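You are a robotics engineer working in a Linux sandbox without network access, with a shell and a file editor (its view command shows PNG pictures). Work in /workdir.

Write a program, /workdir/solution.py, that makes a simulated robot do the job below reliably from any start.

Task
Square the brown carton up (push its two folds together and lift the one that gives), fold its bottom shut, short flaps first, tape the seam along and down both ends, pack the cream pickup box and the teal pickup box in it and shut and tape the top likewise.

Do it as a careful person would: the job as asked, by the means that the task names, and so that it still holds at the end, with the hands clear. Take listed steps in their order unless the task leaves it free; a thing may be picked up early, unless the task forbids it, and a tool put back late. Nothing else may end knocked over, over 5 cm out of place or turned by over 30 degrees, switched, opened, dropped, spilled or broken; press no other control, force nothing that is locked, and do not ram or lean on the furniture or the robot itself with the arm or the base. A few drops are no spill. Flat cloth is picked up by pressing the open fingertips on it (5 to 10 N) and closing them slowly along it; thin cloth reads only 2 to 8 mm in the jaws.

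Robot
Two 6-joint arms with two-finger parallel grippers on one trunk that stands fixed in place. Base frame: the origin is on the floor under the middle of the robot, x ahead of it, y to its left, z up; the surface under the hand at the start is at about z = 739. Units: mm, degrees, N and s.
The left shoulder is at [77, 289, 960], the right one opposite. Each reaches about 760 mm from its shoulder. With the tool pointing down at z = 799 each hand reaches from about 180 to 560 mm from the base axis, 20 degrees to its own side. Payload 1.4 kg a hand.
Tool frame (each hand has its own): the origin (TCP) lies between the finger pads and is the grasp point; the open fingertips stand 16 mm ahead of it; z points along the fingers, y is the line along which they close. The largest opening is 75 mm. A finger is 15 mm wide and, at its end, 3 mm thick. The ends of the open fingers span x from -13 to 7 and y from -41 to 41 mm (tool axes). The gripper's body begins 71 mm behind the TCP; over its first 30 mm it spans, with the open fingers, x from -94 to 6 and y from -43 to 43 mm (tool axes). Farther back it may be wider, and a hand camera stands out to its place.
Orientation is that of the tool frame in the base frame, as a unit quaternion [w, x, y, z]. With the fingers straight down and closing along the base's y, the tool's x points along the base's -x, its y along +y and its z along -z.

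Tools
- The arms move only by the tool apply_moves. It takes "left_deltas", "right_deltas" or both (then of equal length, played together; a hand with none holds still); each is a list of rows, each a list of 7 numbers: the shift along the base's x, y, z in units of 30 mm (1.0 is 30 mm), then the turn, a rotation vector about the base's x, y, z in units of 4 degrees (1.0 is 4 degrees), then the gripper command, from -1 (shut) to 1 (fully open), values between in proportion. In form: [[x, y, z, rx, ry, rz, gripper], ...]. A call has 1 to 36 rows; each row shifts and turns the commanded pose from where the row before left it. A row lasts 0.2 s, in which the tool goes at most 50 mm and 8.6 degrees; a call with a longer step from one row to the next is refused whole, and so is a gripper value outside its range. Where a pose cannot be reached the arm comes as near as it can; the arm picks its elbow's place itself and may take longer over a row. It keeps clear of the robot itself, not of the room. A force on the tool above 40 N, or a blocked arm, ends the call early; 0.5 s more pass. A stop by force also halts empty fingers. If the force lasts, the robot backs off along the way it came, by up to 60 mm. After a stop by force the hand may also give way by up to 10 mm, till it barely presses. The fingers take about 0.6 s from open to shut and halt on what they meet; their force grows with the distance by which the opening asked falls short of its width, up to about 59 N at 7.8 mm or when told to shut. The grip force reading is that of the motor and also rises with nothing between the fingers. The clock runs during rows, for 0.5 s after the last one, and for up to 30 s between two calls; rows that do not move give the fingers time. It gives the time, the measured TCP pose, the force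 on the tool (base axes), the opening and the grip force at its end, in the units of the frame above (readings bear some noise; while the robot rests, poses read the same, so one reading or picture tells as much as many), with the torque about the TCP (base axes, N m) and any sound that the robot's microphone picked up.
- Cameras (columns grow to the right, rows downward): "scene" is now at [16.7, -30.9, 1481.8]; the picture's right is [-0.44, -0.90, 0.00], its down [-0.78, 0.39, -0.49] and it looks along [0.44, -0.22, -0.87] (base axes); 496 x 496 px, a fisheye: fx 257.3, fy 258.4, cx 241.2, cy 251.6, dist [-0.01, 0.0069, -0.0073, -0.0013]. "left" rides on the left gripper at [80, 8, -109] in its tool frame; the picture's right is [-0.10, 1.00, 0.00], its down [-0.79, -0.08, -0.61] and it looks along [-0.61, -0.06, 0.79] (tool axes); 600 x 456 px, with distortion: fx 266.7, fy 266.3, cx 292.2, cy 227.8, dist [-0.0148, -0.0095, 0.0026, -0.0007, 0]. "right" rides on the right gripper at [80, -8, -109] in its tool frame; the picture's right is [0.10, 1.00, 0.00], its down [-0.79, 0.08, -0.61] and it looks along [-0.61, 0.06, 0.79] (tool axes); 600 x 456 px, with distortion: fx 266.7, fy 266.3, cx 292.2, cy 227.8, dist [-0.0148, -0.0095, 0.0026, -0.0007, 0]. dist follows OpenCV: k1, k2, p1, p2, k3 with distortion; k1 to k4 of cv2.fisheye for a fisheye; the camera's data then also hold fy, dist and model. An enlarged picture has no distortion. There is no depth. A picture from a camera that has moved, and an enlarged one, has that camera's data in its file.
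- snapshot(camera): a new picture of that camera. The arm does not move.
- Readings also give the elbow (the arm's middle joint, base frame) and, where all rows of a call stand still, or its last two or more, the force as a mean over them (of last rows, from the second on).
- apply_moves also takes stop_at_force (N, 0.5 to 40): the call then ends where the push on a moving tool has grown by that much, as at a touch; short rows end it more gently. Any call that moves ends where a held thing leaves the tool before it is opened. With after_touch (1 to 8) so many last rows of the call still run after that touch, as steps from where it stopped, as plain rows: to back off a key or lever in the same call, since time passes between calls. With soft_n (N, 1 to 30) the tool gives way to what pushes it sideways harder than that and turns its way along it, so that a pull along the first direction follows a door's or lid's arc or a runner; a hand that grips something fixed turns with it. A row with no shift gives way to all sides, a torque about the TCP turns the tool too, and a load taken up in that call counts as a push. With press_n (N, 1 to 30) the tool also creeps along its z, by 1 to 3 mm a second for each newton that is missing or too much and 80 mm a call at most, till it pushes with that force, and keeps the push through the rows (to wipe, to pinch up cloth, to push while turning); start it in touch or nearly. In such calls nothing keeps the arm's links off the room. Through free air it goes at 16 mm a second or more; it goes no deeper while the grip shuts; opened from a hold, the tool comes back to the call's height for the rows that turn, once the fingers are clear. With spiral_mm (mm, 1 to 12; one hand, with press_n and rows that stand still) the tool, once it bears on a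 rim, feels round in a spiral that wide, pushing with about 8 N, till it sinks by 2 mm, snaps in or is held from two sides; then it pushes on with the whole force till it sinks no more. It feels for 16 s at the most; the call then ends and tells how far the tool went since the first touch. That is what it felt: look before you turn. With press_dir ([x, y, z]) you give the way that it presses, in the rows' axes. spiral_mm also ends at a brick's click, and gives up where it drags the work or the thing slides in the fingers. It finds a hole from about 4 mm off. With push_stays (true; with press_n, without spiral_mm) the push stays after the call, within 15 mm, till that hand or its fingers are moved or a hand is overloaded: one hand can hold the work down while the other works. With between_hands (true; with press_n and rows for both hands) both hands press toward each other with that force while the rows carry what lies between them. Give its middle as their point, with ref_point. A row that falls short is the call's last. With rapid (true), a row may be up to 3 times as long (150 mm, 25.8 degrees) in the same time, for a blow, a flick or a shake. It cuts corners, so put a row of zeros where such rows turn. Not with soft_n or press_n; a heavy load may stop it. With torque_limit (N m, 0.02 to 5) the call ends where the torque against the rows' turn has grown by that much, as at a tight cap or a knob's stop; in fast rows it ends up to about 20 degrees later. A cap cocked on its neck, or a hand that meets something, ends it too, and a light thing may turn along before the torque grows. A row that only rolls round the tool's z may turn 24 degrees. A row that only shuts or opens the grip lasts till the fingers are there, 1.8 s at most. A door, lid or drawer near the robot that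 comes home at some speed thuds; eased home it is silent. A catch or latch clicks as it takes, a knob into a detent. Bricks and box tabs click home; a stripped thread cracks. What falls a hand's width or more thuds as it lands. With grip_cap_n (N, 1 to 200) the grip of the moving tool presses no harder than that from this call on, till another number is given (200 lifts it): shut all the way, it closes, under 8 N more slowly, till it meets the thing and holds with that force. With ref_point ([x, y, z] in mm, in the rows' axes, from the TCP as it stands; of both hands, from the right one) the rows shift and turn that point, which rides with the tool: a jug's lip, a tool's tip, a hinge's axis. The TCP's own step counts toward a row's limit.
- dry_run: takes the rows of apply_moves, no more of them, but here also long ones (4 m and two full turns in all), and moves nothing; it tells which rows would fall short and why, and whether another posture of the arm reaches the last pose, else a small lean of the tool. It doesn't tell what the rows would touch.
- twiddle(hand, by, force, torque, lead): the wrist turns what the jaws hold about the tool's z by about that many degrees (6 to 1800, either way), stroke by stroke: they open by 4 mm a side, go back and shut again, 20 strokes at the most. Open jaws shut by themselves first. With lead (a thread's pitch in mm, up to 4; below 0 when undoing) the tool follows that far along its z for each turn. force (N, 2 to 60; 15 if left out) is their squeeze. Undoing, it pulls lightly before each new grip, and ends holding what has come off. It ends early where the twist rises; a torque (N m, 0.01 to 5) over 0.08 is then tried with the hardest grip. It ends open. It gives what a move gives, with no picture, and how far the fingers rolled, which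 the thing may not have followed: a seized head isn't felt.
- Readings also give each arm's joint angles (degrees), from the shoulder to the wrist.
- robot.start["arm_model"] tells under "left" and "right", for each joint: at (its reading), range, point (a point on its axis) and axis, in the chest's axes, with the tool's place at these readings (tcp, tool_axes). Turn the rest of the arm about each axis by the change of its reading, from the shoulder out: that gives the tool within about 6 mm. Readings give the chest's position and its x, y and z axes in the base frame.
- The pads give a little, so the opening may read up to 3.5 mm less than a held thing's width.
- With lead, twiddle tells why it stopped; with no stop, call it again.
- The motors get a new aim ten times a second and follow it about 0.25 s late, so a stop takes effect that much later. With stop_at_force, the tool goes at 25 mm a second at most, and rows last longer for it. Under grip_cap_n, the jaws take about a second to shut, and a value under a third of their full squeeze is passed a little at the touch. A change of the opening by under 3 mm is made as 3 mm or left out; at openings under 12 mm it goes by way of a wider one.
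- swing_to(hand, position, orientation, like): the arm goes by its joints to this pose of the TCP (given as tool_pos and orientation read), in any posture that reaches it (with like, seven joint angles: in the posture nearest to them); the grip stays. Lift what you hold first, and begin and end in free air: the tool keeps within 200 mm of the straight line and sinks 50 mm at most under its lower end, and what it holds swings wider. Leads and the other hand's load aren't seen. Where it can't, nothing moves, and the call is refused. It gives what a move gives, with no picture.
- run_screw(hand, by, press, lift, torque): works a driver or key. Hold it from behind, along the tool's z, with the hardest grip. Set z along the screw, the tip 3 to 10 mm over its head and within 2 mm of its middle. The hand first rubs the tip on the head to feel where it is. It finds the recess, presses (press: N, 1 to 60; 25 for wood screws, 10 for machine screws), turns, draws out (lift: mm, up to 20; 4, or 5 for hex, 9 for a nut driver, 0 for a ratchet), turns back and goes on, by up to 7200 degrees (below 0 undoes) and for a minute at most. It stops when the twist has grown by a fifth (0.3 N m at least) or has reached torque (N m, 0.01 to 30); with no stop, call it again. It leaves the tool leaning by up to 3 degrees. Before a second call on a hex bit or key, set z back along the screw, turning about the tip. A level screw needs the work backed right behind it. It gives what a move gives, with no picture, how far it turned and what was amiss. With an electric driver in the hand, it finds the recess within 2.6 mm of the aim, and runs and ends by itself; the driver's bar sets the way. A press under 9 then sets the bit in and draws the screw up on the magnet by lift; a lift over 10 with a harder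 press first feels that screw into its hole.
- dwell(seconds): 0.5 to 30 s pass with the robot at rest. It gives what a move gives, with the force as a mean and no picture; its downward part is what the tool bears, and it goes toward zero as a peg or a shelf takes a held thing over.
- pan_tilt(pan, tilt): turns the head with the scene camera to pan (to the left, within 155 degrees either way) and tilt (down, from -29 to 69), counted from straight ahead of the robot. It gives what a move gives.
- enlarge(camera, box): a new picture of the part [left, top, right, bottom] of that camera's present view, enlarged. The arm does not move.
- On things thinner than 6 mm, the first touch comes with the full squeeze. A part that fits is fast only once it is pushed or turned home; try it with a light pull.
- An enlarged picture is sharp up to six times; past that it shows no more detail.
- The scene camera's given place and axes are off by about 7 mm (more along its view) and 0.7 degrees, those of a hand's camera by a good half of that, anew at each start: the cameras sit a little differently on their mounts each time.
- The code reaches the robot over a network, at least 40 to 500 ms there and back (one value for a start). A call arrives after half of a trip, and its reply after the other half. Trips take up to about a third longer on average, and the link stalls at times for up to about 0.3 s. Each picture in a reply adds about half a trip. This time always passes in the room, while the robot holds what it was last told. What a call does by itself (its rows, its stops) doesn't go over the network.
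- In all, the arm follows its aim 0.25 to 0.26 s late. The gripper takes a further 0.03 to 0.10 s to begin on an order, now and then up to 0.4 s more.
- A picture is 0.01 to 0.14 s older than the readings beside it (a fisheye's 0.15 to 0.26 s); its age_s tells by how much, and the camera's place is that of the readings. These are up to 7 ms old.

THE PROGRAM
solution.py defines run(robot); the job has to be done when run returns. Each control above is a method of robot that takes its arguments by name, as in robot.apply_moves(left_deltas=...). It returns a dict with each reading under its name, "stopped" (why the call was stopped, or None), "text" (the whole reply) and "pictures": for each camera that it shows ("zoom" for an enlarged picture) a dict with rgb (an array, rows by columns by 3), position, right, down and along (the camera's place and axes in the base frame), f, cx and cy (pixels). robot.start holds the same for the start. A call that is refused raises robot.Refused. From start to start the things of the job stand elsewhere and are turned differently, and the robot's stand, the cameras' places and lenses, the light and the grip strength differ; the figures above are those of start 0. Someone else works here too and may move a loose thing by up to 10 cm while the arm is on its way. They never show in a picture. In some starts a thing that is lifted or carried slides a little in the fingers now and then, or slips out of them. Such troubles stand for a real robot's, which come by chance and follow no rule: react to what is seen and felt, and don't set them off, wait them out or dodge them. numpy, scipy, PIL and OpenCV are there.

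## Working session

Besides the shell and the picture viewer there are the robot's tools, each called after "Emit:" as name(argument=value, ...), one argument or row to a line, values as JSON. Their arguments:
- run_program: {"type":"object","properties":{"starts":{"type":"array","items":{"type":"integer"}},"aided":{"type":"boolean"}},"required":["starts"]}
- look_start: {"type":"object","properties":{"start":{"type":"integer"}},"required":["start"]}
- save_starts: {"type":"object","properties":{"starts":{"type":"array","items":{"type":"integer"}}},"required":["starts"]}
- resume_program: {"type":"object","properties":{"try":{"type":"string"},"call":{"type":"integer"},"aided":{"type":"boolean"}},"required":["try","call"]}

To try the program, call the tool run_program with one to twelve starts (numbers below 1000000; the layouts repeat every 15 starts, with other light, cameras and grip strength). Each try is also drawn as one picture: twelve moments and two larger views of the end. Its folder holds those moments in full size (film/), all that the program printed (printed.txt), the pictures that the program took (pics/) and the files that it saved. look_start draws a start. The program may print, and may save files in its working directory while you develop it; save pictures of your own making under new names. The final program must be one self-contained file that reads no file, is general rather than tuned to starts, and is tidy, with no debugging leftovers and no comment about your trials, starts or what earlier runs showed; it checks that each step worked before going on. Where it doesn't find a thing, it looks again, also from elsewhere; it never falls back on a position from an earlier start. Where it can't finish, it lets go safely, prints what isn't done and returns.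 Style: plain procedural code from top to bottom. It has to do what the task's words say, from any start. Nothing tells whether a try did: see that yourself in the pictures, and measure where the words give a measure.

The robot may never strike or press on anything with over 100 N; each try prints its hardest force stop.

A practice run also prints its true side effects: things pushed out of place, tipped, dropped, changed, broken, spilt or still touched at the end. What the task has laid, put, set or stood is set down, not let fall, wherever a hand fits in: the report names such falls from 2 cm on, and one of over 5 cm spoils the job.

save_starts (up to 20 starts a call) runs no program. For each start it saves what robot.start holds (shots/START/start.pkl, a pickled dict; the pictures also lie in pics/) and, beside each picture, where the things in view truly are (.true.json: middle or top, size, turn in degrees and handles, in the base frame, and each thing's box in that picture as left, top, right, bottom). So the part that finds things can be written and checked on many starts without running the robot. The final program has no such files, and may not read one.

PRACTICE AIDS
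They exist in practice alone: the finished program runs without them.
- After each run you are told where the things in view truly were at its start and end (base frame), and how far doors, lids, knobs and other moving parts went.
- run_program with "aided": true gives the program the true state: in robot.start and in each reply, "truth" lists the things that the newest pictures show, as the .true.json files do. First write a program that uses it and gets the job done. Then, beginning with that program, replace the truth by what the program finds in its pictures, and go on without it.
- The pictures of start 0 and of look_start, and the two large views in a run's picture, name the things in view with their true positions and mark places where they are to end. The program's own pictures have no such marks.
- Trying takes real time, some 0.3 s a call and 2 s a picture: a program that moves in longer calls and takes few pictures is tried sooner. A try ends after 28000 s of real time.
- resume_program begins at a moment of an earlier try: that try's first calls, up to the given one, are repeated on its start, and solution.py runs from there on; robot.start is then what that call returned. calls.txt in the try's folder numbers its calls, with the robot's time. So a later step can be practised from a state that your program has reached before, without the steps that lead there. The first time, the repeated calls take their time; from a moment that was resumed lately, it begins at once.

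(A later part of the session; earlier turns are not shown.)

Emit:
run_program(
  starts=[26,27,29,34,38,31,33,42],
  aided=true,
)

```text
start 26: the program ran to its end; ended at 1171 s after 576 calls; force stops 0; side effects: none; picture: runs/100_start26/film.png
truly, at the start (base frame, mm): cream pickup box middle [391.0, -1.0, 760.0], turned -2.0 degrees; brown carton inside top [371.0, 292.0, 817.0], turned -88.0 degrees; teal pickup box middle [495.0, -67.0, 760.0], turned -79.0 degrees; brown carton left bottom flap middle [332.0, 321.0, 752.0], turned to 0.0 degrees (shut 90.0, open 0.0); brown carton front bottom flap middle [329.0, 290.0, 745.0], turned to 0.0 degrees (shut 90.0, open 0.0); brown carton back bottom flap middle [333.0, 151.0, 754.0], turned to 0.0 degrees (shut 90.0, open 0.0); brown carton left wall middle [409.0, 323.0, 752.0], turned to 2.0 degrees (shut 90.0, open 0.0); brown carton right bottom flap middle [338.0, 121.0, 748.0], turned to -0.0 degrees (shut 90.0, open 0.0); brown carton back wall middle [414.0, 153.0, 754.0], turned to 178.0 degrees (shut 90.0, open 0.0); brown carton left top flap middle [487.0, 325.0, 752.0], turned to 0.0 degrees (shut 90.0, open 0.0); brown carton front top flap middle [492.0, 295.0, 745.0], turned to 0.0 degrees (shut 90.0, open 0.0); yellow jack plug middle [567.0, -383.0, 785.0], turned -88.0 degrees; green jack plug middle [565.0, -323.0, 785.0], turned -88.0 degrees; brown carton back top flap middle [495.0, 155.0, 754.0], turned to 0.0 degrees (shut 90.0, open 0.0); red jack plug middle [568.0, -443.0, 785.0], turned -88.0 degrees; brown carton right top flap middle [492.0, 125.0, 748.0], turned to -0.0 degrees (shut 90.0, open 0.0)
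truly, at the end (base frame, mm): brown carton middle [431.0, 0.0, 791.0], turned -147.0 degrees; yellow jack plug middle [567.0, -383.0, 785.0], turned -88.0 degrees; green jack plug middle [565.0, -323.0, 785.0], turned -88.0 degrees; red jack plug middle [568.0, -443.0, 785.0], turned -88.0 degrees; red tape gun middle [421.0, 547.0, 772.0], turned -8.0 degrees; brown carton back top flap middle [376.0, 92.0, 836.0], turned to 90.4 degrees (shut 90.0, open 0.0); brown carton left top flap middle [449.0, 97.0, 833.0], turned to 90.0 degrees (shut 90.0, open 0.0); brown carton back wall middle [357.0, 122.0, 791.0], turned to 88.8 degrees (shut 90.0, open 0.0); brown carton left wall middle [480.0, 116.0, 791.0], turned to 91.2 degrees (shut 90.0, open 0.0); brown carton front top flap middle [412.0, 30.0, 837.0], turned to 89.4 degrees (shut 90.0, open 0.0); brown carton right top flap middle [338.0, 25.0, 830.0], turned to 94.1 degrees (shut 90.0, open 0.0); brown carton right wall middle [308.0, 6.0, 791.0], turned to 91.2 degrees (shut 90.0, open 0.0); brown carton right bottom flap middle [339.0, 25.0, 749.0], turned to 90.0 degrees (shut 90.0, open 0.0)
truly, parts that move: brown carton left bottom flap turns from 90 (shut) to 0 (open) degrees: 0 at the start, 0 to 168.6 on the way, 89.7 at the end; brown carton front bottom flap turns from 90 (shut) to 0 (open) degrees: 0 at the start, 0 to 90.6 on the way, 90 at the end; brown carton back bottom flap turns from 90 (shut) to 0 (open) degrees: 0 at the start, -1.3 to 90.4 on the way, 90 at the end; brown carton left wall turns from 90 (shut) to 0 (open) degrees: 2 at the start, 2 to 135 on the way, 91.2 at the end; brown carton right bottom flap turns from 90 (shut) to 0 (open) degrees: -0 at the start, -0 to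 170 on the way, 90 at the end; brown carton back wall turns from 90 (shut) to 0 (open) degrees: 178 at the start, 45 to 178 on the way, 88.8 at the end; brown carton left top flap turns from 90 (shut) to 0 (open) degrees: 0 at the start, -1.6 to 130.1 on the way, 90 at the end; brown carton front top flap turns from 90 (shut) to 0 (open) degrees: 0 at the start, -2.2 to 90.4 on the way, 89.4 at the end
['The carton is packed, and its bottom and top are shut and taped.']

start 27: the program ran to its end; ended at 1130 s after 554 calls; force stops 0; side effects: none; picture: runs/100_start27/film.png
truly, at the start (base frame, mm): brown carton middle [443.0, 45.0, 736.0], turned -7.0 degrees; cream pickup box middle [455.0, -342.0, 752.0], turned -180.0 degrees; brown carton inside top [438.0, 5.0, 808.0], turned -7.0 degrees; teal pickup box middle [573.0, -234.0, 752.0], turned 100.0 degrees; red tape gun middle [519.0, 301.0, 764.0], turned -1.0 degrees; red jack plug middle [588.0, -618.0, 777.0], turned -92.0 degrees; yellow jack plug middle [590.0, -558.0, 777.0], turned -92.0 degrees; green jack plug middle [592.0, -498.0, 777.0], turned -92.0 degrees; brown carton left top flap middle [423.0, 125.0, 743.0], turned to 0.0 degrees (shut 90.0, open 0.0); brown carton front top flap middle [453.0, 125.0, 736.0], turned to 0.0 degrees (shut 90.0, open 0.0)
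truly, at the end (base frame, mm): brown carton middle [424.0, -4.0, 782.0], turned -149.0 degrees; red tape gun middle [524.0, 302.0, 764.0], turned -1.0 degrees; brown carton back top flap middle [370.0, 90.0, 827.0], turned to 90.4 degrees (shut 90.0, open 0.0); brown carton left top flap middle [444.0, 93.0, 824.0], turned to 90.0 degrees (shut 90.0, open 0.0); brown carton back wall middle [352.0, 121.0, 782.0], turned to 89.4 degrees (shut 90.0, open 0.0); green jack plug middle [592.0, -498.0, 777.0], turned -92.0 degrees; brown carton left wall middle [475.0, 111.0, 782.0], turned to 90.6 degrees (shut 90.0, open 0.0); yellow jack plug middle [590.0, -558.0, 777.0], turned -92.0 degrees; brown carton front top flap middle [405.0, 27.0, 828.0], turned to 90.1 degrees (shut 90.0, open 0.0); brown carton right top flap middle [331.0, 24.0, 821.0], turned to 94.9 degrees (shut 90.0, open 0.0); brown carton back bottom flap middle [370.0, 90.0, 736.0], turned to 90.0 degrees (shut 90.0, open 0.0); red jack plug middle [588.0, -618.0, 777.0], turned -92.0 degrees; brown carton right wall middle [300.0, 6.0, 782.0], turned to 90.6 degrees (shut 90.0, open 0.0)
truly, parts that move: brown carton left top flap turns from 90 (shut) to 0 (open) degrees: 0 at the start, -1.8 to 129.9 on the way, 90 at the end; brown carton front top flap turns from 90 (shut) to 0 (open) degrees: 0 at the start, -1.5 to 90.4 on the way, 90.1 at the end; brown carton left wall turns from 90 (shut) to 0 (open) degrees: 2 at the start, 2 to 135 on the way, 90.6 at the end; brown carton back top flap turns from 90 (shut) to 0 (open) degrees: 0 at the start, -0.5 to 90.4 on the way, 90.4 at the end; brown carton left bottom flap turns from 90 (shut) to 0 (open) degrees: 0 at the start, 0 to 170.1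 on the way, 89.7 at the end; brown carton front bottom flap turns from 90 (shut) to 0 (open) degrees: 0 at the start, 0 to 90.7 on the way, 90 at the end; brown carton back bottom flap turns from 90 (shut) to 0 (open) degrees: 0 at the start, -1.2 to 90.4 on the way, 90 at the end; brown carton back wall turns from 90 (shut) to 0 (open) degrees: 178 at the start, 45 to 178 on the way, 89.4 at the end
['The carton is packed, and its bottom and top are shut and taped.']

start 29: the program ran to its end; ended at 958 s after 478 calls; force stops 0; side effects: none; picture: runs/100_start29/film.png
truly, at the start (base frame, mm): cream pickup box middle [401.0, -122.0, 747.0], turned 26.0 degrees; brown carton inside top [316.0, 193.0, 804.0], turned -104.0 degrees; teal pickup box middle [493.0, -18.0, 747.0], turned 155.0 degrees; brown carton left bottom flap middle [287.0, 232.0, 738.0], turned to 0.0 degrees (shut 90.0, open 0.0); brown carton left wall middle [362.0, 213.0, 738.0], turned to 2.0 degrees (shut 90.0, open 0.0); brown carton front bottom flap middle [276.0, 204.0, 732.0], turned to 0.0 degrees (shut 90.0, open 0.0); red jack plug middle [517.0, -498.0, 772.0], turned -92.0 degrees; yellow jack plug middle [519.0, -438.0, 772.0], turned -92.0 degrees; green jack plug middle [521.0, -378.0, 772.0], turned -92.0 degrees; brown carton left top flap middle [437.0, 193.0, 738.0], turned to 0.0 degrees (shut 90.0, open 0.0); brown carton front top flap middle [433.0, 163.0, 732.0], turned to 0.0 degrees (shut 90.0, open 0.0); brown carton back bottom flap middle [241.0, 68.0, 741.0], turned to 0.0 degrees (shut 90.0, open 0.0); brown carton back wall middle [320.0, 48.0, 741.0], turned to 178.0 degrees (shut 90.0, open 0.0); brown carton back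 top flap middle [399.0, 28.0, 741.0], turned to 0.0 degrees (shut 90.0, open 0.0); brown carton right top flap middle [387.0, -1.0, 734.0], turned to -0.0 degrees (shut 90.0, open 0.0); red tape gun middle [469.0, 512.0, 759.0], turned -22.0 degrees
truly, at the end (base frame, mm): brown carton middle [424.0, -3.0, 778.0], turned -148.0 degrees; green jack plug middle [521.0, -378.0, 772.0], turned -92.0 degrees; yellow jack plug middle [519.0, -438.0, 772.0], turned -92.0 degrees; red jack plug middle [517.0, -498.0, 772.0], turned -92.0 degrees; red tape gun middle [468.0, 514.0, 759.0], turned -21.0 degrees; brown carton back top flap middle [371.0, 91.0, 823.0], turned to 90.4 degrees (shut 90.0, open 0.0); brown carton left top flap middle [444.0, 94.0, 819.0], turned to 90.0 degrees (shut 90.0, open 0.0); brown carton back wall middle [352.0, 121.0, 778.0], turned to 88.7 degrees (shut 90.0, open 0.0); brown carton left wall middle [475.0, 112.0, 778.0], turned to 91.3 degrees (shut 90.0, open 0.0); brown carton front top flap middle [406.0, 27.0, 823.0], turned to 89.8 degrees (shut 90.0, open 0.0); brown carton back bottom flap middle [371.0, 91.0, 732.0], turned to 90.0 degrees (shut 90.0, open 0.0); brown carton right top flap middle [332.0, 24.0, 817.0], turned to 94.3 degrees (shut 90.0, open 0.0); brown carton right wall middle [301.0, 6.0, 778.0], turned to 91.3 degrees (shut 90.0, open 0.0)
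truly, parts that move: brown carton left bottom flap turns from 90 (shut) to 0 (open) degrees: 0 at the start, 0 to 168 on the way, 89.7 at the end; brown carton left wall turns from 90 (shut) to 0 (open) degrees: 2 at the start, 2 to 135 on the way, 91.3 at the end; brown carton front bottom flap turns from 90 (shut) to 0 (open) degrees: 0 at the start, 0 to 90.6 on the way, 90 at the end; brown carton left top flap turns from 90 (shut) to 0 (open) degrees: 0 at the start, -1.9 to 129.8 on the way, 90 at the end; brown carton front top flap turns from 90 (shut) to 0 (open) degrees: 0 at the start, -1.2 to 90.4 on the way, 89.8 at the end; brown carton back bottom flap turns from 90 (shut) to 0 (open) degrees: 0 at the start, -1.2 to 90.5 on the way, 90 at the end; brown carton back wall turns from 90 (shut) to 0 (open) degrees: 178 at the start, 45 to 178 on the way, 88.7 at the end; brown carton back top flap turns from 90 (shut) to 0 (open) degrees: 0 at the start, 0 to 90.4 on the way, 90.4 at the end
['The carton is packed, and its bottom and top are shut and taped.']

start 34: the program ran to its end; ended at 1254 s after 551 calls; force stops 0; side effects: none; picture: runs/100_start34/film.png
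truly, at the start (base frame, mm): cream pickup box middle [456.0, -176.0, 761.0], turned 129.0 degrees; brown carton inside top [366.0, 184.0, 817.0], turned -88.0 degrees; teal pickup box middle [598.0, -245.0, 761.0], turned 77.0 degrees; brown carton front bottom flap middle [324.0, 183.0, 746.0], turned to 0.0 degrees (shut 90.0, open 0.0); brown carton left bottom flap middle [327.0, 213.0, 752.0], turned to 0.0 degrees (shut 90.0, open 0.0); brown carton back bottom flap middle [328.0, 43.0, 754.0], turned to 0.0 degrees (shut 90.0, open 0.0); brown carton left wall middle [404.0, 216.0, 752.0], turned to 2.0 degrees (shut 90.0, open 0.0); brown carton back wall middle [410.0, 46.0, 754.0], turned to 178.0 degrees (shut 90.0, open 0.0); brown carton right bottom flap middle [333.0, 13.0, 748.0], turned to -0.0 degrees (shut 90.0, open 0.0); brown carton right wall middle [411.0, 16.0, 748.0], turned to 2.0 degrees (shut 90.0, open 0.0); brown carton left top flap middle [482.0, 218.0, 752.0], turned to 0.0 degrees (shut 90.0, open 0.0); brown carton front top flap middle [487.0, 188.0, 746.0], turned to 0.0 degrees (shut 90.0, open 0.0); brown carton back top flap middle [491.0, 48.0, 754.0], turned to 0.0 degrees (shut 90.0, open 0.0); brown carton right top flap middle [488.0, 18.0, 748.0], turned to -0.0 degrees (shut 90.0, open 0.0); green jack plug middle [592.0, -472.0, 786.0], turned -91.0 degrees; yellow jack plug middle [591.0, -532.0, 786.0], turned -91.0 degrees
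truly, at the end (base frame, mm): brown carton middle [416.0, -84.0, 791.0], turned -148.0 degrees; red tape gun middle [547.0, 401.0, 773.0], turned -7.0 degrees; green jack plug middle [592.0, -472.0, 786.0], turned -91.0 degrees; brown carton front top flap middle [397.0, -54.0, 837.0], turned to 90.3 degrees (shut 90.0, open 0.0); yellow jack plug middle [591.0, -532.0, 786.0], turned -91.0 degrees; brown carton right top flap middle [324.0, -59.0, 829.0], turned to 96.8 degrees (shut 90.0, open 0.0); brown carton right wall middle [293.0, -77.0, 791.0], turned to 91.4 degrees (shut 90.0, open 0.0); red jack plug middle [590.0, -592.0, 786.0], turned -91.0 degrees; brown carton back top flap middle [361.0, 9.0, 837.0], turned to 90.3 degrees (shut 90.0, open 0.0); brown carton back wall middle [342.0, 39.0, 791.0], turned to 88.6 degrees (shut 90.0, open 0.0); brown carton left top flap middle [434.0, 14.0, 833.0], turned to 90.0 degrees (shut 90.0, open 0.0); brown carton right bottom flap middle [324.0, -59.0, 750.0], turned to 91.3 degrees (shut 90.0, open 0.0); brown carton left wall middle [465.0, 32.0, 791.0], turned to 91.4 degrees (shut 90.0, open 0.0)
truly, parts that move: brown carton front bottom flap turns from 90 (shut) to 0 (open) degrees: 0 at the start, 0 to 90.6 on the way, 90 at the end; brown carton left bottom flap turns from 90 (shut) to 0 (open) degrees: 0 at the start, 0 to 169 on the way, 89.7 at the end; brown carton back bottom flap turns from 90 (shut) to 0 (open) degrees: 0 at the start, -1.2 to 90 on the way, 90 at the end; brown carton left wall turns from 90 (shut) to 0 (open) degrees: 2 at the start, 2 to 135 on the way, 91.4 at the end; brown carton back wall turns from 90 (shut) to 0 (open) degrees: 178 at the start, 45 to 178 on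 the way, 88.6 at the end; brown carton right bottom flap turns from 90 (shut) to 0 (open) degrees: -0 at the start, -0 to 167.9 on the way, 91.3 at the end; brown carton right wall turns from 90 (shut) to 0 (open) degrees: 2 at the start, 2 to 92.6 on the way, 91.4 at the end; brown carton left top flap turns from 90 (shut) to 0 (open) degrees: 0 at the start, -2 to 130.7 on the way, 90 at the end
['The carton is packed, and its bottom and top are shut and taped.']

start 38: the program ran to its end; ended at 925 s after 475 calls; force stops 0; side effects: none; picture: runs/100_start38/film.png
truly, at the start (base frame, mm): brown carton middle [405.0, 64.0, 741.0], turned -67.0 degrees; cream pickup box middle [472.0, -240.0, 757.0], turned -120.0 degrees; brown carton inside top [369.0, 48.0, 813.0], turned -67.0 degrees; teal pickup box middle [336.0, -205.0, 757.0], turned -79.0 degrees; brown carton left bottom flap middle [322.0, 60.0, 747.0], turned to 0.0 degrees (shut 90.0, open 0.0); brown carton left wall middle [393.0, 91.0, 747.0], turned to 2.0 degrees (shut 90.0, open 0.0); brown carton front bottom flap middle [331.0, 31.0, 741.0], turned to 0.0 degrees (shut 90.0, open 0.0); brown carton back bottom flap middle [386.0, -97.0, 750.0], turned to 0.0 degrees (shut 90.0, open 0.0); brown carton left top flap middle [464.0, 122.0, 747.0], turned to 0.0 degrees (shut 90.0, open 0.0); brown carton back wall middle [461.0, -65.0, 750.0], turned to 178.0 degrees (shut 90.0, open 0.0); brown carton front top flap middle [480.0, 96.0, 741.0], turned to 0.0 degrees (shut 90.0, open 0.0); brown carton back top flap middle [535.0, -32.0, 750.0], turned to 0.0 degrees (shut 90.0, open 0.0); red tape gun middle [522.0, 296.0, 768.0], turned -10.0 degrees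; green jack plug middle [594.0, -518.0, 781.0], turned -92.0 degrees
truly, at the end (base frame, mm): brown carton middle [427.0, -5.0, 786.0], turned -149.0 degrees; red tape gun middle [523.0, 298.0, 768.0], turned -10.0 degrees; brown carton back top flap middle [372.0, 88.0, 832.0], turned to 90.4 degrees (shut 90.0, open 0.0); brown carton left top flap middle [447.0, 92.0, 828.0], turned to 90.0 degrees (shut 90.0, open 0.0); brown carton back wall middle [354.0, 119.0, 786.0], turned to 89.7 degrees (shut 90.0, open 0.0); green jack plug middle [594.0, -518.0, 781.0], turned -92.0 degrees; brown carton left wall middle [478.0, 110.0, 786.0], turned to 90.3 degrees (shut 90.0, open 0.0); brown carton front top flap middle [409.0, 26.0, 832.0], turned to 89.9 degrees (shut 90.0, open 0.0); yellow jack plug middle [592.0, -578.0, 781.0], turned -92.0 degrees; brown carton back bottom flap middle [372.0, 88.0, 741.0], turned to 90.0 degrees (shut 90.0, open 0.0); brown carton right top flap middle [334.0, 23.0, 826.0], turned to 94.0 degrees (shut 90.0, open 0.0); red jack plug middle [590.0, -638.0, 781.0], turned -92.0 degrees; brown carton right wall middle [303.0, 5.0, 786.0], turned to 90.3 degrees (shut 90.0, open 0.0); brown carton right bottom flap middle [334.0, 23.0, 745.0], turned to 90.6 degrees (shut 90.0, open 0.0)
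truly, parts that move: brown carton left bottom flap turns from 90 (shut) to 0 (open) degrees: 0 at the start, 0 to 167.5 on the way, 89.7 at the end; brown carton left wall turns from 90 (shut) to 0 (open) degrees: 2 at the start, 2 to 135 on the way, 90.3 at the end; brown carton front bottom flap turns from 90 (shut) to 0 (open) degrees: 0 at the start, 0 to 90.6 on the way, 90 at the end; brown carton back bottom flap turns from 90 (shut) to 0 (open) degrees: 0 at the start, -1.2 to 90.5 on the way, 90 at the end; brown carton left top flap turns from 90 (shut) to 0 (open) degrees: 0 at the start, -1.9 to 128.7 on the way, 90 at the end; brown carton back wall turns from 90 (shut) to 0 (open) degrees: 178 at the start, 45 to 178 on the way, 89.7 at the end; brown carton front top flap turns from 90 (shut) to 0 (open) degrees: 0 at the start, -1.7 to 90.4 on the way, 89.9 at the end; brown carton back top flap turns from 90 (shut) to 0 (open) degrees: 0 at the start, 0 to 90.4 on the way, 90.4 at the end
['The carton is packed, and its bottom and top are shut and taped.']

start 31: the program ran to its end; ended at 957 s after 489 calls; force stops 0; side effects: none; picture: runs/100_start31/film.png
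truly, at the start (base frame, mm): cream pickup box middle [241.0, -256.0, 761.0], turned 110.0 degrees; brown carton inside top [454.0, 36.0, 818.0], turned 178.0 degrees; teal pickup box middle [480.0, -298.0, 761.0], turned 63.0 degrees; red tape gun middle [420.0, 349.0, 773.0], turned -39.0 degrees; brown carton back top flap middle [309.0, -79.0, 755.0], turned to 0.0 degrees (shut 90.0, open 0.0); brown carton front top flap middle [448.0, -85.0, 746.0], turned to 0.0 degrees (shut 90.0, open 0.0); brown carton left top flap middle [479.0, -82.0, 753.0], turned to 0.0 degrees (shut 90.0, open 0.0); brown carton back wall middle [312.0, 2.0, 755.0], turned to 178.0 degrees (shut 90.0, open 0.0); brown carton left wall middle [482.0, -5.0, 753.0], turned to 2.0 degrees (shut 90.0, open 0.0); brown carton back bottom flap middle [316.0, 83.0, 755.0], turned to 0.0 degrees (shut 90.0, open 0.0); green jack plug middle [442.0, -525.0, 786.0], turned -95.0 degrees; brown carton right bottom flap middle [285.0, 81.0, 749.0], turned to -0.0 degrees (shut 90.0, open 0.0); brown carton front bottom flap middle [455.0, 77.0, 746.0], turned to 0.0 degrees (shut 90.0, open 0.0); brown carton left bottom flap middle [485.0, 72.0, 753.0], turned to 0.0 degrees (shut 90.0, open 0.0); yellow jack plug middle [437.0, -585.0, 786.0], turned -95.0 degrees
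truly, at the end (base frame, mm): brown carton middle [418.0, -3.0, 792.0], turned -149.0 degrees; red tape gun middle [422.0, 348.0, 773.0], turned -38.0 degrees; green jack plug middle [442.0, -525.0, 786.0], turned -95.0 degrees; brown carton back top flap middle [366.0, 92.0, 837.0], turned to 90.4 degrees (shut 90.0, open 0.0); yellow jack plug middle [437.0, -585.0, 786.0], turned -95.0 degrees; brown carton back wall middle [348.0, 122.0, 792.0], turned to 88.9 degrees (shut 90.0, open 0.0); brown carton left top flap middle [440.0, 94.0, 834.0], turned to 90.0 degrees (shut 90.0, open 0.0); brown carton left wall middle [471.0, 112.0, 792.0], turned to 91.1 degrees (shut 90.0, open 0.0); red jack plug middle [432.0, -645.0, 786.0], turned -95.0 degrees; brown carton front top flap middle [400.0, 28.0, 838.0], turned to 89.9 degrees (shut 90.0, open 0.0); brown carton back bottom flap middle [366.0, 92.0, 746.0], turned to 90.0 degrees (shut 90.0, open 0.0); brown carton right top flap middle [326.0, 26.0, 831.0], turned to 94.1 degrees (shut 90.0, open 0.0); brown carton right wall middle [295.0, 8.0, 792.0], turned to 91.1 degrees (shut 90.0, open 0.0); brown carton right bottom flap middle [326.0, 26.0, 750.0], turned to 89.7 degrees (shut 90.0, open 0.0)
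truly, parts that move: brown carton back top flap turns from 90 (shut) to 0 (open) degrees: 0 at the start, -0.1 to 90.4 on the way, 90.4 at the end; brown carton front top flap turns from 90 (shut) to 0 (open) degrees: 0 at the start, -0.4 to 90.4 on the way, 89.9 at the end; brown carton left top flap turns from 90 (shut) to 0 (open) degrees: 0 at the start, -1.5 to 130.4 on the way, 90 at the end; brown carton back wall turns from 90 (shut) to 0 (open) degrees: 178 at the start, 45 to 178 on the way, 88.9 at the end; brown carton left wall turns from 90 (shut) to 0 (open) degrees: 2 at the start, 2 to 135 on the way, 91.1 at the end; brown carton back bottom flap turns from 90 (shut) to 0 (open) degrees: 0 at the start, -1.2 to 90 on the way, 90 at the end; brown carton right bottom flap turns from 90 (shut) to 0 (open) degrees: -0 at the start, -0.3 to 167.9 on the way, 89.7 at the end; brown carton front bottom flap turns from 90 (shut) to 0 (open) degrees: 0 at the start, 0 to 90.6 on the way, 90 at the end
['The carton is packed, and its bottom and top are shut and taped.']

start 33: the program ran to its end; ended at 887 s after 458 calls; force stops 0; side effects: none; picture: runs/100_start33/film.png
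truly, at the start (base frame, mm): cream pickup box middle [491.0, -196.0, 754.0], turned 138.0 degrees; brown carton inside top [461.0, 150.0, 811.0], turned -139.0 degrees; teal pickup box middle [495.0, -328.0, 754.0], turned -53.0 degrees; red tape gun middle [347.0, 443.0, 766.0], turned -17.0 degrees; yellow jack plug middle [564.0, -523.0, 779.0], turned -84.0 degrees; green jack plug middle [558.0, -463.0, 779.0], turned -84.0 degrees; red jack plug middle [570.0, -582.0, 779.0], turned -84.0 degrees; brown carton left bottom flap middle [459.0, 199.0, 745.0], turned to 0.0 degrees (shut 90.0, open 0.0); brown carton front bottom flap middle [434.0, 182.0, 739.0], turned to 0.0 degrees (shut 90.0, open 0.0)
truly, at the end (base frame, mm): brown carton middle [420.0, 4.0, 785.0], turned -149.0 degrees; red tape gun middle [346.0, 441.0, 766.0], turned -16.0 degrees; green jack plug middle [558.0, -463.0, 779.0], turned -84.0 degrees; brown carton back top flap middle [367.0, 98.0, 830.0], turned to 90.4 degrees (shut 90.0, open 0.0); brown carton back wall middle [349.0, 128.0, 785.0], turned to 88.6 degrees (shut 90.0, open 0.0); brown carton left top flap middle [440.0, 101.0, 826.0], turned to 90.0 degrees (shut 90.0, open 0.0); yellow jack plug middle [564.0, -523.0, 779.0], turned -84.0 degrees; brown carton left wall middle [471.0, 119.0, 785.0], turned to 91.4 degrees (shut 90.0, open 0.0); brown carton front top flap middle [401.0, 34.0, 831.0], turned to 89.3 degrees (shut 90.0, open 0.0); red jack plug middle [570.0, -582.0, 779.0], turned -84.0 degrees; brown carton back bottom flap middle [367.0, 98.0, 739.0], turned to 90.0 degrees (shut 90.0, open 0.0); brown carton right top flap middle [328.0, 31.0, 824.0], turned to 94.2 degrees (shut 90.0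, open 0.0); brown carton right wall middle [297.0, 13.0, 785.0], turned to 91.4 degrees (shut 90.0, open 0.0); brown carton right bottom flap middle [328.0, 31.0, 743.0], turned to 90.4 degrees (shut 90.0, open 0.0)
truly, parts that move: brown carton left bottom flap turns from 90 (shut) to 0 (open) degrees: 0 at the start, 0 to 170.1 on the way, 89.7 at the end; brown carton front bottom flap turns from 90 (shut) to 0 (open) degrees: 0 at the start, 0 to 90.6 on the way, 90 at the end; brown carton left wall turns from 90 (shut) to 0 (open) degrees: 2 at the start, 2 to 135 on the way, 91.4 at the end; brown carton back bottom flap turns from 90 (shut) to 0 (open) degrees: 0 at the start, -1.3 to 90.5 on the way, 90 at the end; brown carton right bottom flap turns from 90 (shut) to 0 (open) degrees: -0 at the start, -0 to 168.9 on the way, 90.4 at the end; brown carton right top flap turns from 90 (shut) to 0 (open) degrees: -0 at the start, -6 to 170.5 on the way, 94.2 at the end; brown carton back wall turns from 90 (shut) to 0 (open) degrees: 178 at the start, 45 to 178 on the way, 88.6 at the end; brown carton back top flap turns from 90 (shut) to 0 (open) degrees: 0 at the start, 0 to 90.4 on the way, 90.4 at the end
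['The carton is packed, and its bottom and top are shut and taped.']

start 42: the program ran to its end; ended at 223 s after 114 calls; force stops 0; side effects: none; picture: runs/100_start42/film.png
truly, at the start (base frame, mm): brown carton middle [443.0, 45.0, 736.0], turned -7.0 degrees; cream pickup box middle [455.0, -342.0, 752.0], turned -180.0 degrees; brown carton inside top [438.0, 5.0, 808.0], turned -7.0 degrees; teal pickup box middle [573.0, -234.0, 752.0], turned 100.0 degrees; brown carton left wall middle [413.0, 48.0, 743.0], turned to 2.0 degrees (shut 90.0, open 0.0); brown carton left top flap middle [423.0, 125.0, 743.0], turned to 0.0 degrees (shut 90.0, open 0.0); brown carton front top flap middle [453.0, 125.0, 736.0], turned to 0.0 degrees (shut 90.0, open 0.0); brown carton left bottom flap middle [404.0, -28.0, 743.0], turned to 0.0 degrees (shut 90.0, open 0.0); brown carton front bottom flap middle [433.0, -36.0, 736.0], turned to 0.0 degrees (shut 90.0, open 0.0); brown carton back wall middle [582.0, 28.0, 745.0], turned to 178.0 degrees (shut 90.0, open 0.0); brown carton back top flap middle [592.0, 108.0, 745.0], turned to 0.0 degrees (shut 90.0, open 0.0); brown carton back bottom flap middle [572.0, -53.0, 745.0], turned to 0.0 degrees (shut 90.0, open 0.0); red tape gun middle [519.0, 301.0, 764.0], turned -1.0 degrees; brown carton right bottom flap middle [602.0, -53.0, 739.0], turned to -0.0 degrees (shut 90.0, open 0.0); green jack plug middle [592.0, -498.0, 777.0], turned -92.0 degrees; yellow jack plug middle [590.0, -558.0, 777.0], turned -92.0 degrees
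truly, at the end (base frame, mm): brown carton middle [443.0, 45.0, 736.0], turned -7.0 degrees; cream pickup box middle [455.0, -342.0, 752.0], turned -180.0 degrees; brown carton inside top [438.0, 5.0, 808.0], turned -7.0 degrees; teal pickup box middle [608.0, -191.0, 752.0], turned 100.0 degrees; red tape gun middle [554.0, 338.0, 764.0], turned -56.0 degrees; green jack plug middle [592.0, -498.0, 777.0], turned -92.0 degrees; brown carton left top flap middle [423.0, 125.0, 743.0], turned to 0.0 degrees (shut 90.0, open 0.0); yellow jack plug middle [590.0, -558.0, 777.0], turned -92.0 degrees; brown carton front top flap middle [453.0, 125.0, 736.0], turned to 0.0 degrees (shut 90.0, open 0.0); red jack plug middle [588.0, -618.0, 777.0], turned -92.0 degrees; brown carton left wall middle [413.0, 48.0, 743.0], turned to 2.0 degrees (shut 90.0, open 0.0); brown carton back top flap middle [592.0, 108.0, 745.0], turned to 0.0 degrees (shut 90.0, open 0.0); brown carton left bottom flap middle [404.0, -28.0, 743.0], turned to 0.0 degrees (shut 90.0, open 0.0)
truly, parts that move: brown carton left wall turns from 90 (shut) to 0 (open) degrees: 2 at the start, 2 to 2 on the way, 2 at the end; brown carton left top flap turns from 90 (shut) to 0 (open) degrees: 0 at the start, 0 to 0 on the way, 0 at the end; brown carton front top flap turns from 90 (shut) to 0 (open) degrees: 0 at the start, 0 to 0 on the way, 0 at the end; brown carton left bottom flap turns from 90 (shut) to 0 (open) degrees: 0 at the start, 0 to 0 on the way, 0 at the end; brown carton front bottom flap turns from 90 (shut) to 0 (open) degrees: 0 at the start, 0 to 0 on the way, 0 at the end; brown carton back wall turns from 90 (shut) to 0 (open) degrees: 178 at the start, 178 to 178 on the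 way, 178 at the end; brown carton back top flap turns from 90 (shut) to 0 (open) degrees: 0 at the start, 0 to 0 on the way, 0 at the end; brown carton back bottom flap turns from 90 (shut) to 0 (open) degrees: 0 at the start, 0 to 0 on the way, 0 at the end
['Stopped, because the teal box could not be put in its place. Not done: squaring the carton; shutting and taping its bottom; packing the boxes; shutting and taping its top; putting the tape gun back.']
```

```bash
cd /workdir/dev; python3 dg.py 100 | cut -c1-260 | head -80
```

```text
100_start26 mv:gun@44 mv:teal@102 
   !! t131 stopped in row 24 (right hand): held thing left tool  | 
   !!! back_out t131 an arm stopped in row 24 (right hand): held thing left t | mv:teal@143 mv:cream@171 slide@230 part@258 ob@297 up@343 SHORT@370 c@397 long@418 hold@459 
   !! t494 stopped in row 8 (left hand): held thing left tool  | 
   !!! back_out t494 an arm stopped in row 8 (left hand): held thing left the | T[0,-1,0,2,-3,-3,-4,-10,-4,-6,-24,-7,-5,-6,-5,-4] c@506 c@529 hold@564 r r r rr rr r r r S T38 T23 c@686 c@707 c@729 c@753 in:cream@777 <thud> 
   !! t797 stopped in row 6 (right hand): held thing left tool  | 
   !!! back_out t797 an arm stopped in row 6 (right hand): held thing left th | 
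   !!! not seen inside | in:cream@823 in:teal@864 SHORT@908 c@934 long@955 trap@955 hold@1022 r r r r r rr rr r r rSr S T35 T20 mv:gun@1147
100_start27 mv:gun@48 mv:teal@118 slide@147 ~ ~ ~ ~ ~ slide@172 part@200 ob@242 up@291 SHORT@319 c@346 long@368 hold@412 r r r r rr rr r r r r S T27 T13 c@544 c@567 c@590 in:cream@614 <thud> 
   !! t638 stopped in row 1 (right hand): held thing left tool  | 
   !!! back_out t638 an arm stopped in row 1 (right hand): held thing left th | 
   !!! not seen inside | c@666 mv:cream@687 c@715 in:cream@733 in:teal@772 SHORT@820 c@847 long@870 trap@870 hold@939 r r r r r rr rr rr r r SrS T19 T14 mv:gun@1071 
   !!! back_out t1086 gun has not got to its place | mv:gun@1104
100_start29 mv:gun@45 mv:cream@103 mv:teal@131 slide@167 part@195 ob@235 up@282 SHORT@310 c@337 long@358 hold@401 r r r r rr rr r r r S T34 T18 c@530 c@553 c@575 in:cream@599 in:teal@641 SHORT@683 c@710 long@733 trap@733 hold@800 r Sr r r r rr rr rr r r SrS T3
100_start31 mv:gun@42 mv:cream@106 slide@139 ~ ~ ~ slide@160 part@185 ob@223 
   !!! reach (-1, 'left', 0, ([ 17., 56., 64., 89., -51., 35.])) [('g', 2012), ('overbend', 1306)] | up@268 SHORT@295 c@322 long@343 hold@384 r r r rr rr r r S T45 T15 c@512 c@532 c@553 c@576 in:cream@598 in:teal@655 SHORT@696 c@723 long@744 trap@744 hold@810 
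100_start33 mv:gun@42 mv:cream@100 slide@128 part@158 ob@196 up@240 SHORT@268 c@294 long@315 hold@356 r r r r rr rr r r r r S T35 T13 c@479 c@500 c@522 in:cream@545 in:teal@587 SHORT@630 c@655 long@677 trap@677 hold@743 r Sr r r r rr rr r r r r SrS T32 T9 mv:g
100_start34 mv:gun@58 mv:teal@125 mv:cream@158 slide@190 part@219 ob@264 up@318 SHORT@348 c@377 long@401 hold@448 r r r r r rr rrr r r r S T33 T13 c@587 c@611 c@635 in:cream@662 in:teal@712 
   !! t736 stopped in row 5 (right hand): held thing left tool  | 
   !!! back_out t736 an arm stopped in row 5 (right hand): held thing left th | 
   !!! not seen inside | in:teal@767 SHORT@816 
   !!! back_out t829 short flaps are blocked | c@862 SHORT@883 c@911 long@936 trap@936 hold@1013 r Sr r r r r rr rr r r r rSr S <thud> 
   !! t1132 stopped in row 6 (left hand): held thing left tool  | 
   !!! back_out t1132 an arm stopped in row 6 (left hand): held thing left the | T27 T14 c@1153 mv:gun@1172 mv:gun@1215
100_start38 mv:gun@43 mv:cream@106 mv:teal@132 slide@163 part@187 ob@225 up@270 SHORT@297 c@324 long@345 hold@386 r r r r r rr rrr r r r S T26 T13 c@509 c@531 c@552 
   !! t570 stopped in row 8 (left hand): was blocked  | 
   !!! back_out t570 an arm stopped in row 8 (left hand): was blocked; th | in:cream@582 in:teal@622 SHORT@665 c@691 long@713 trap@713 hold@778 r Sr r r r rr rr r r rSr S T20 T14 mv:gun@902
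100_start42 mv:gun@64 mv:teal@139 
   !!! back_out t162 teal box is out of reach | mv:teal@166 
   !!! back_out t166 teal box is out of reach | mv:teal@169 
   !!! back_out t169 teal box is out of reach | mv:teal@173 
   !!! back_out t173 teal box is out of reach | mv:teal@176 
   !!! back_out t176 teal box is out of reach | mv:teal@180 
   !!! back_out t180 teal box is out of reach | mv:teal@183 
   !!! back_out t183 teal box is out of reach | mv:teal@187 
   !!! back_out t187 teal box is out of reach | mv:teal@190 
   !!! back_out t190 teal box is out of reach | mv:teal@194 
   !!! back_out t194 teal box is out of reach | mv:teal@197 
   !!! back_out t197 teal box is out of reach | mv:teal@201 
   !!! back_out t201 teal box is out of reach | mv:teal@204 
   !!! back_out t204 teal box is out of reach | mv:teal@208 
   !!! back_out t208 teal box is out of reach | mv:teal@212 
   !!! back_out t212 teal box is out of reach | mv:teal@215 
   !!! back_out t215 teal box is out of reach | Stopped, because the teal box could not be put in its place. Not done: 
   !!! back_out t219 teal box could not be put in its place |
```

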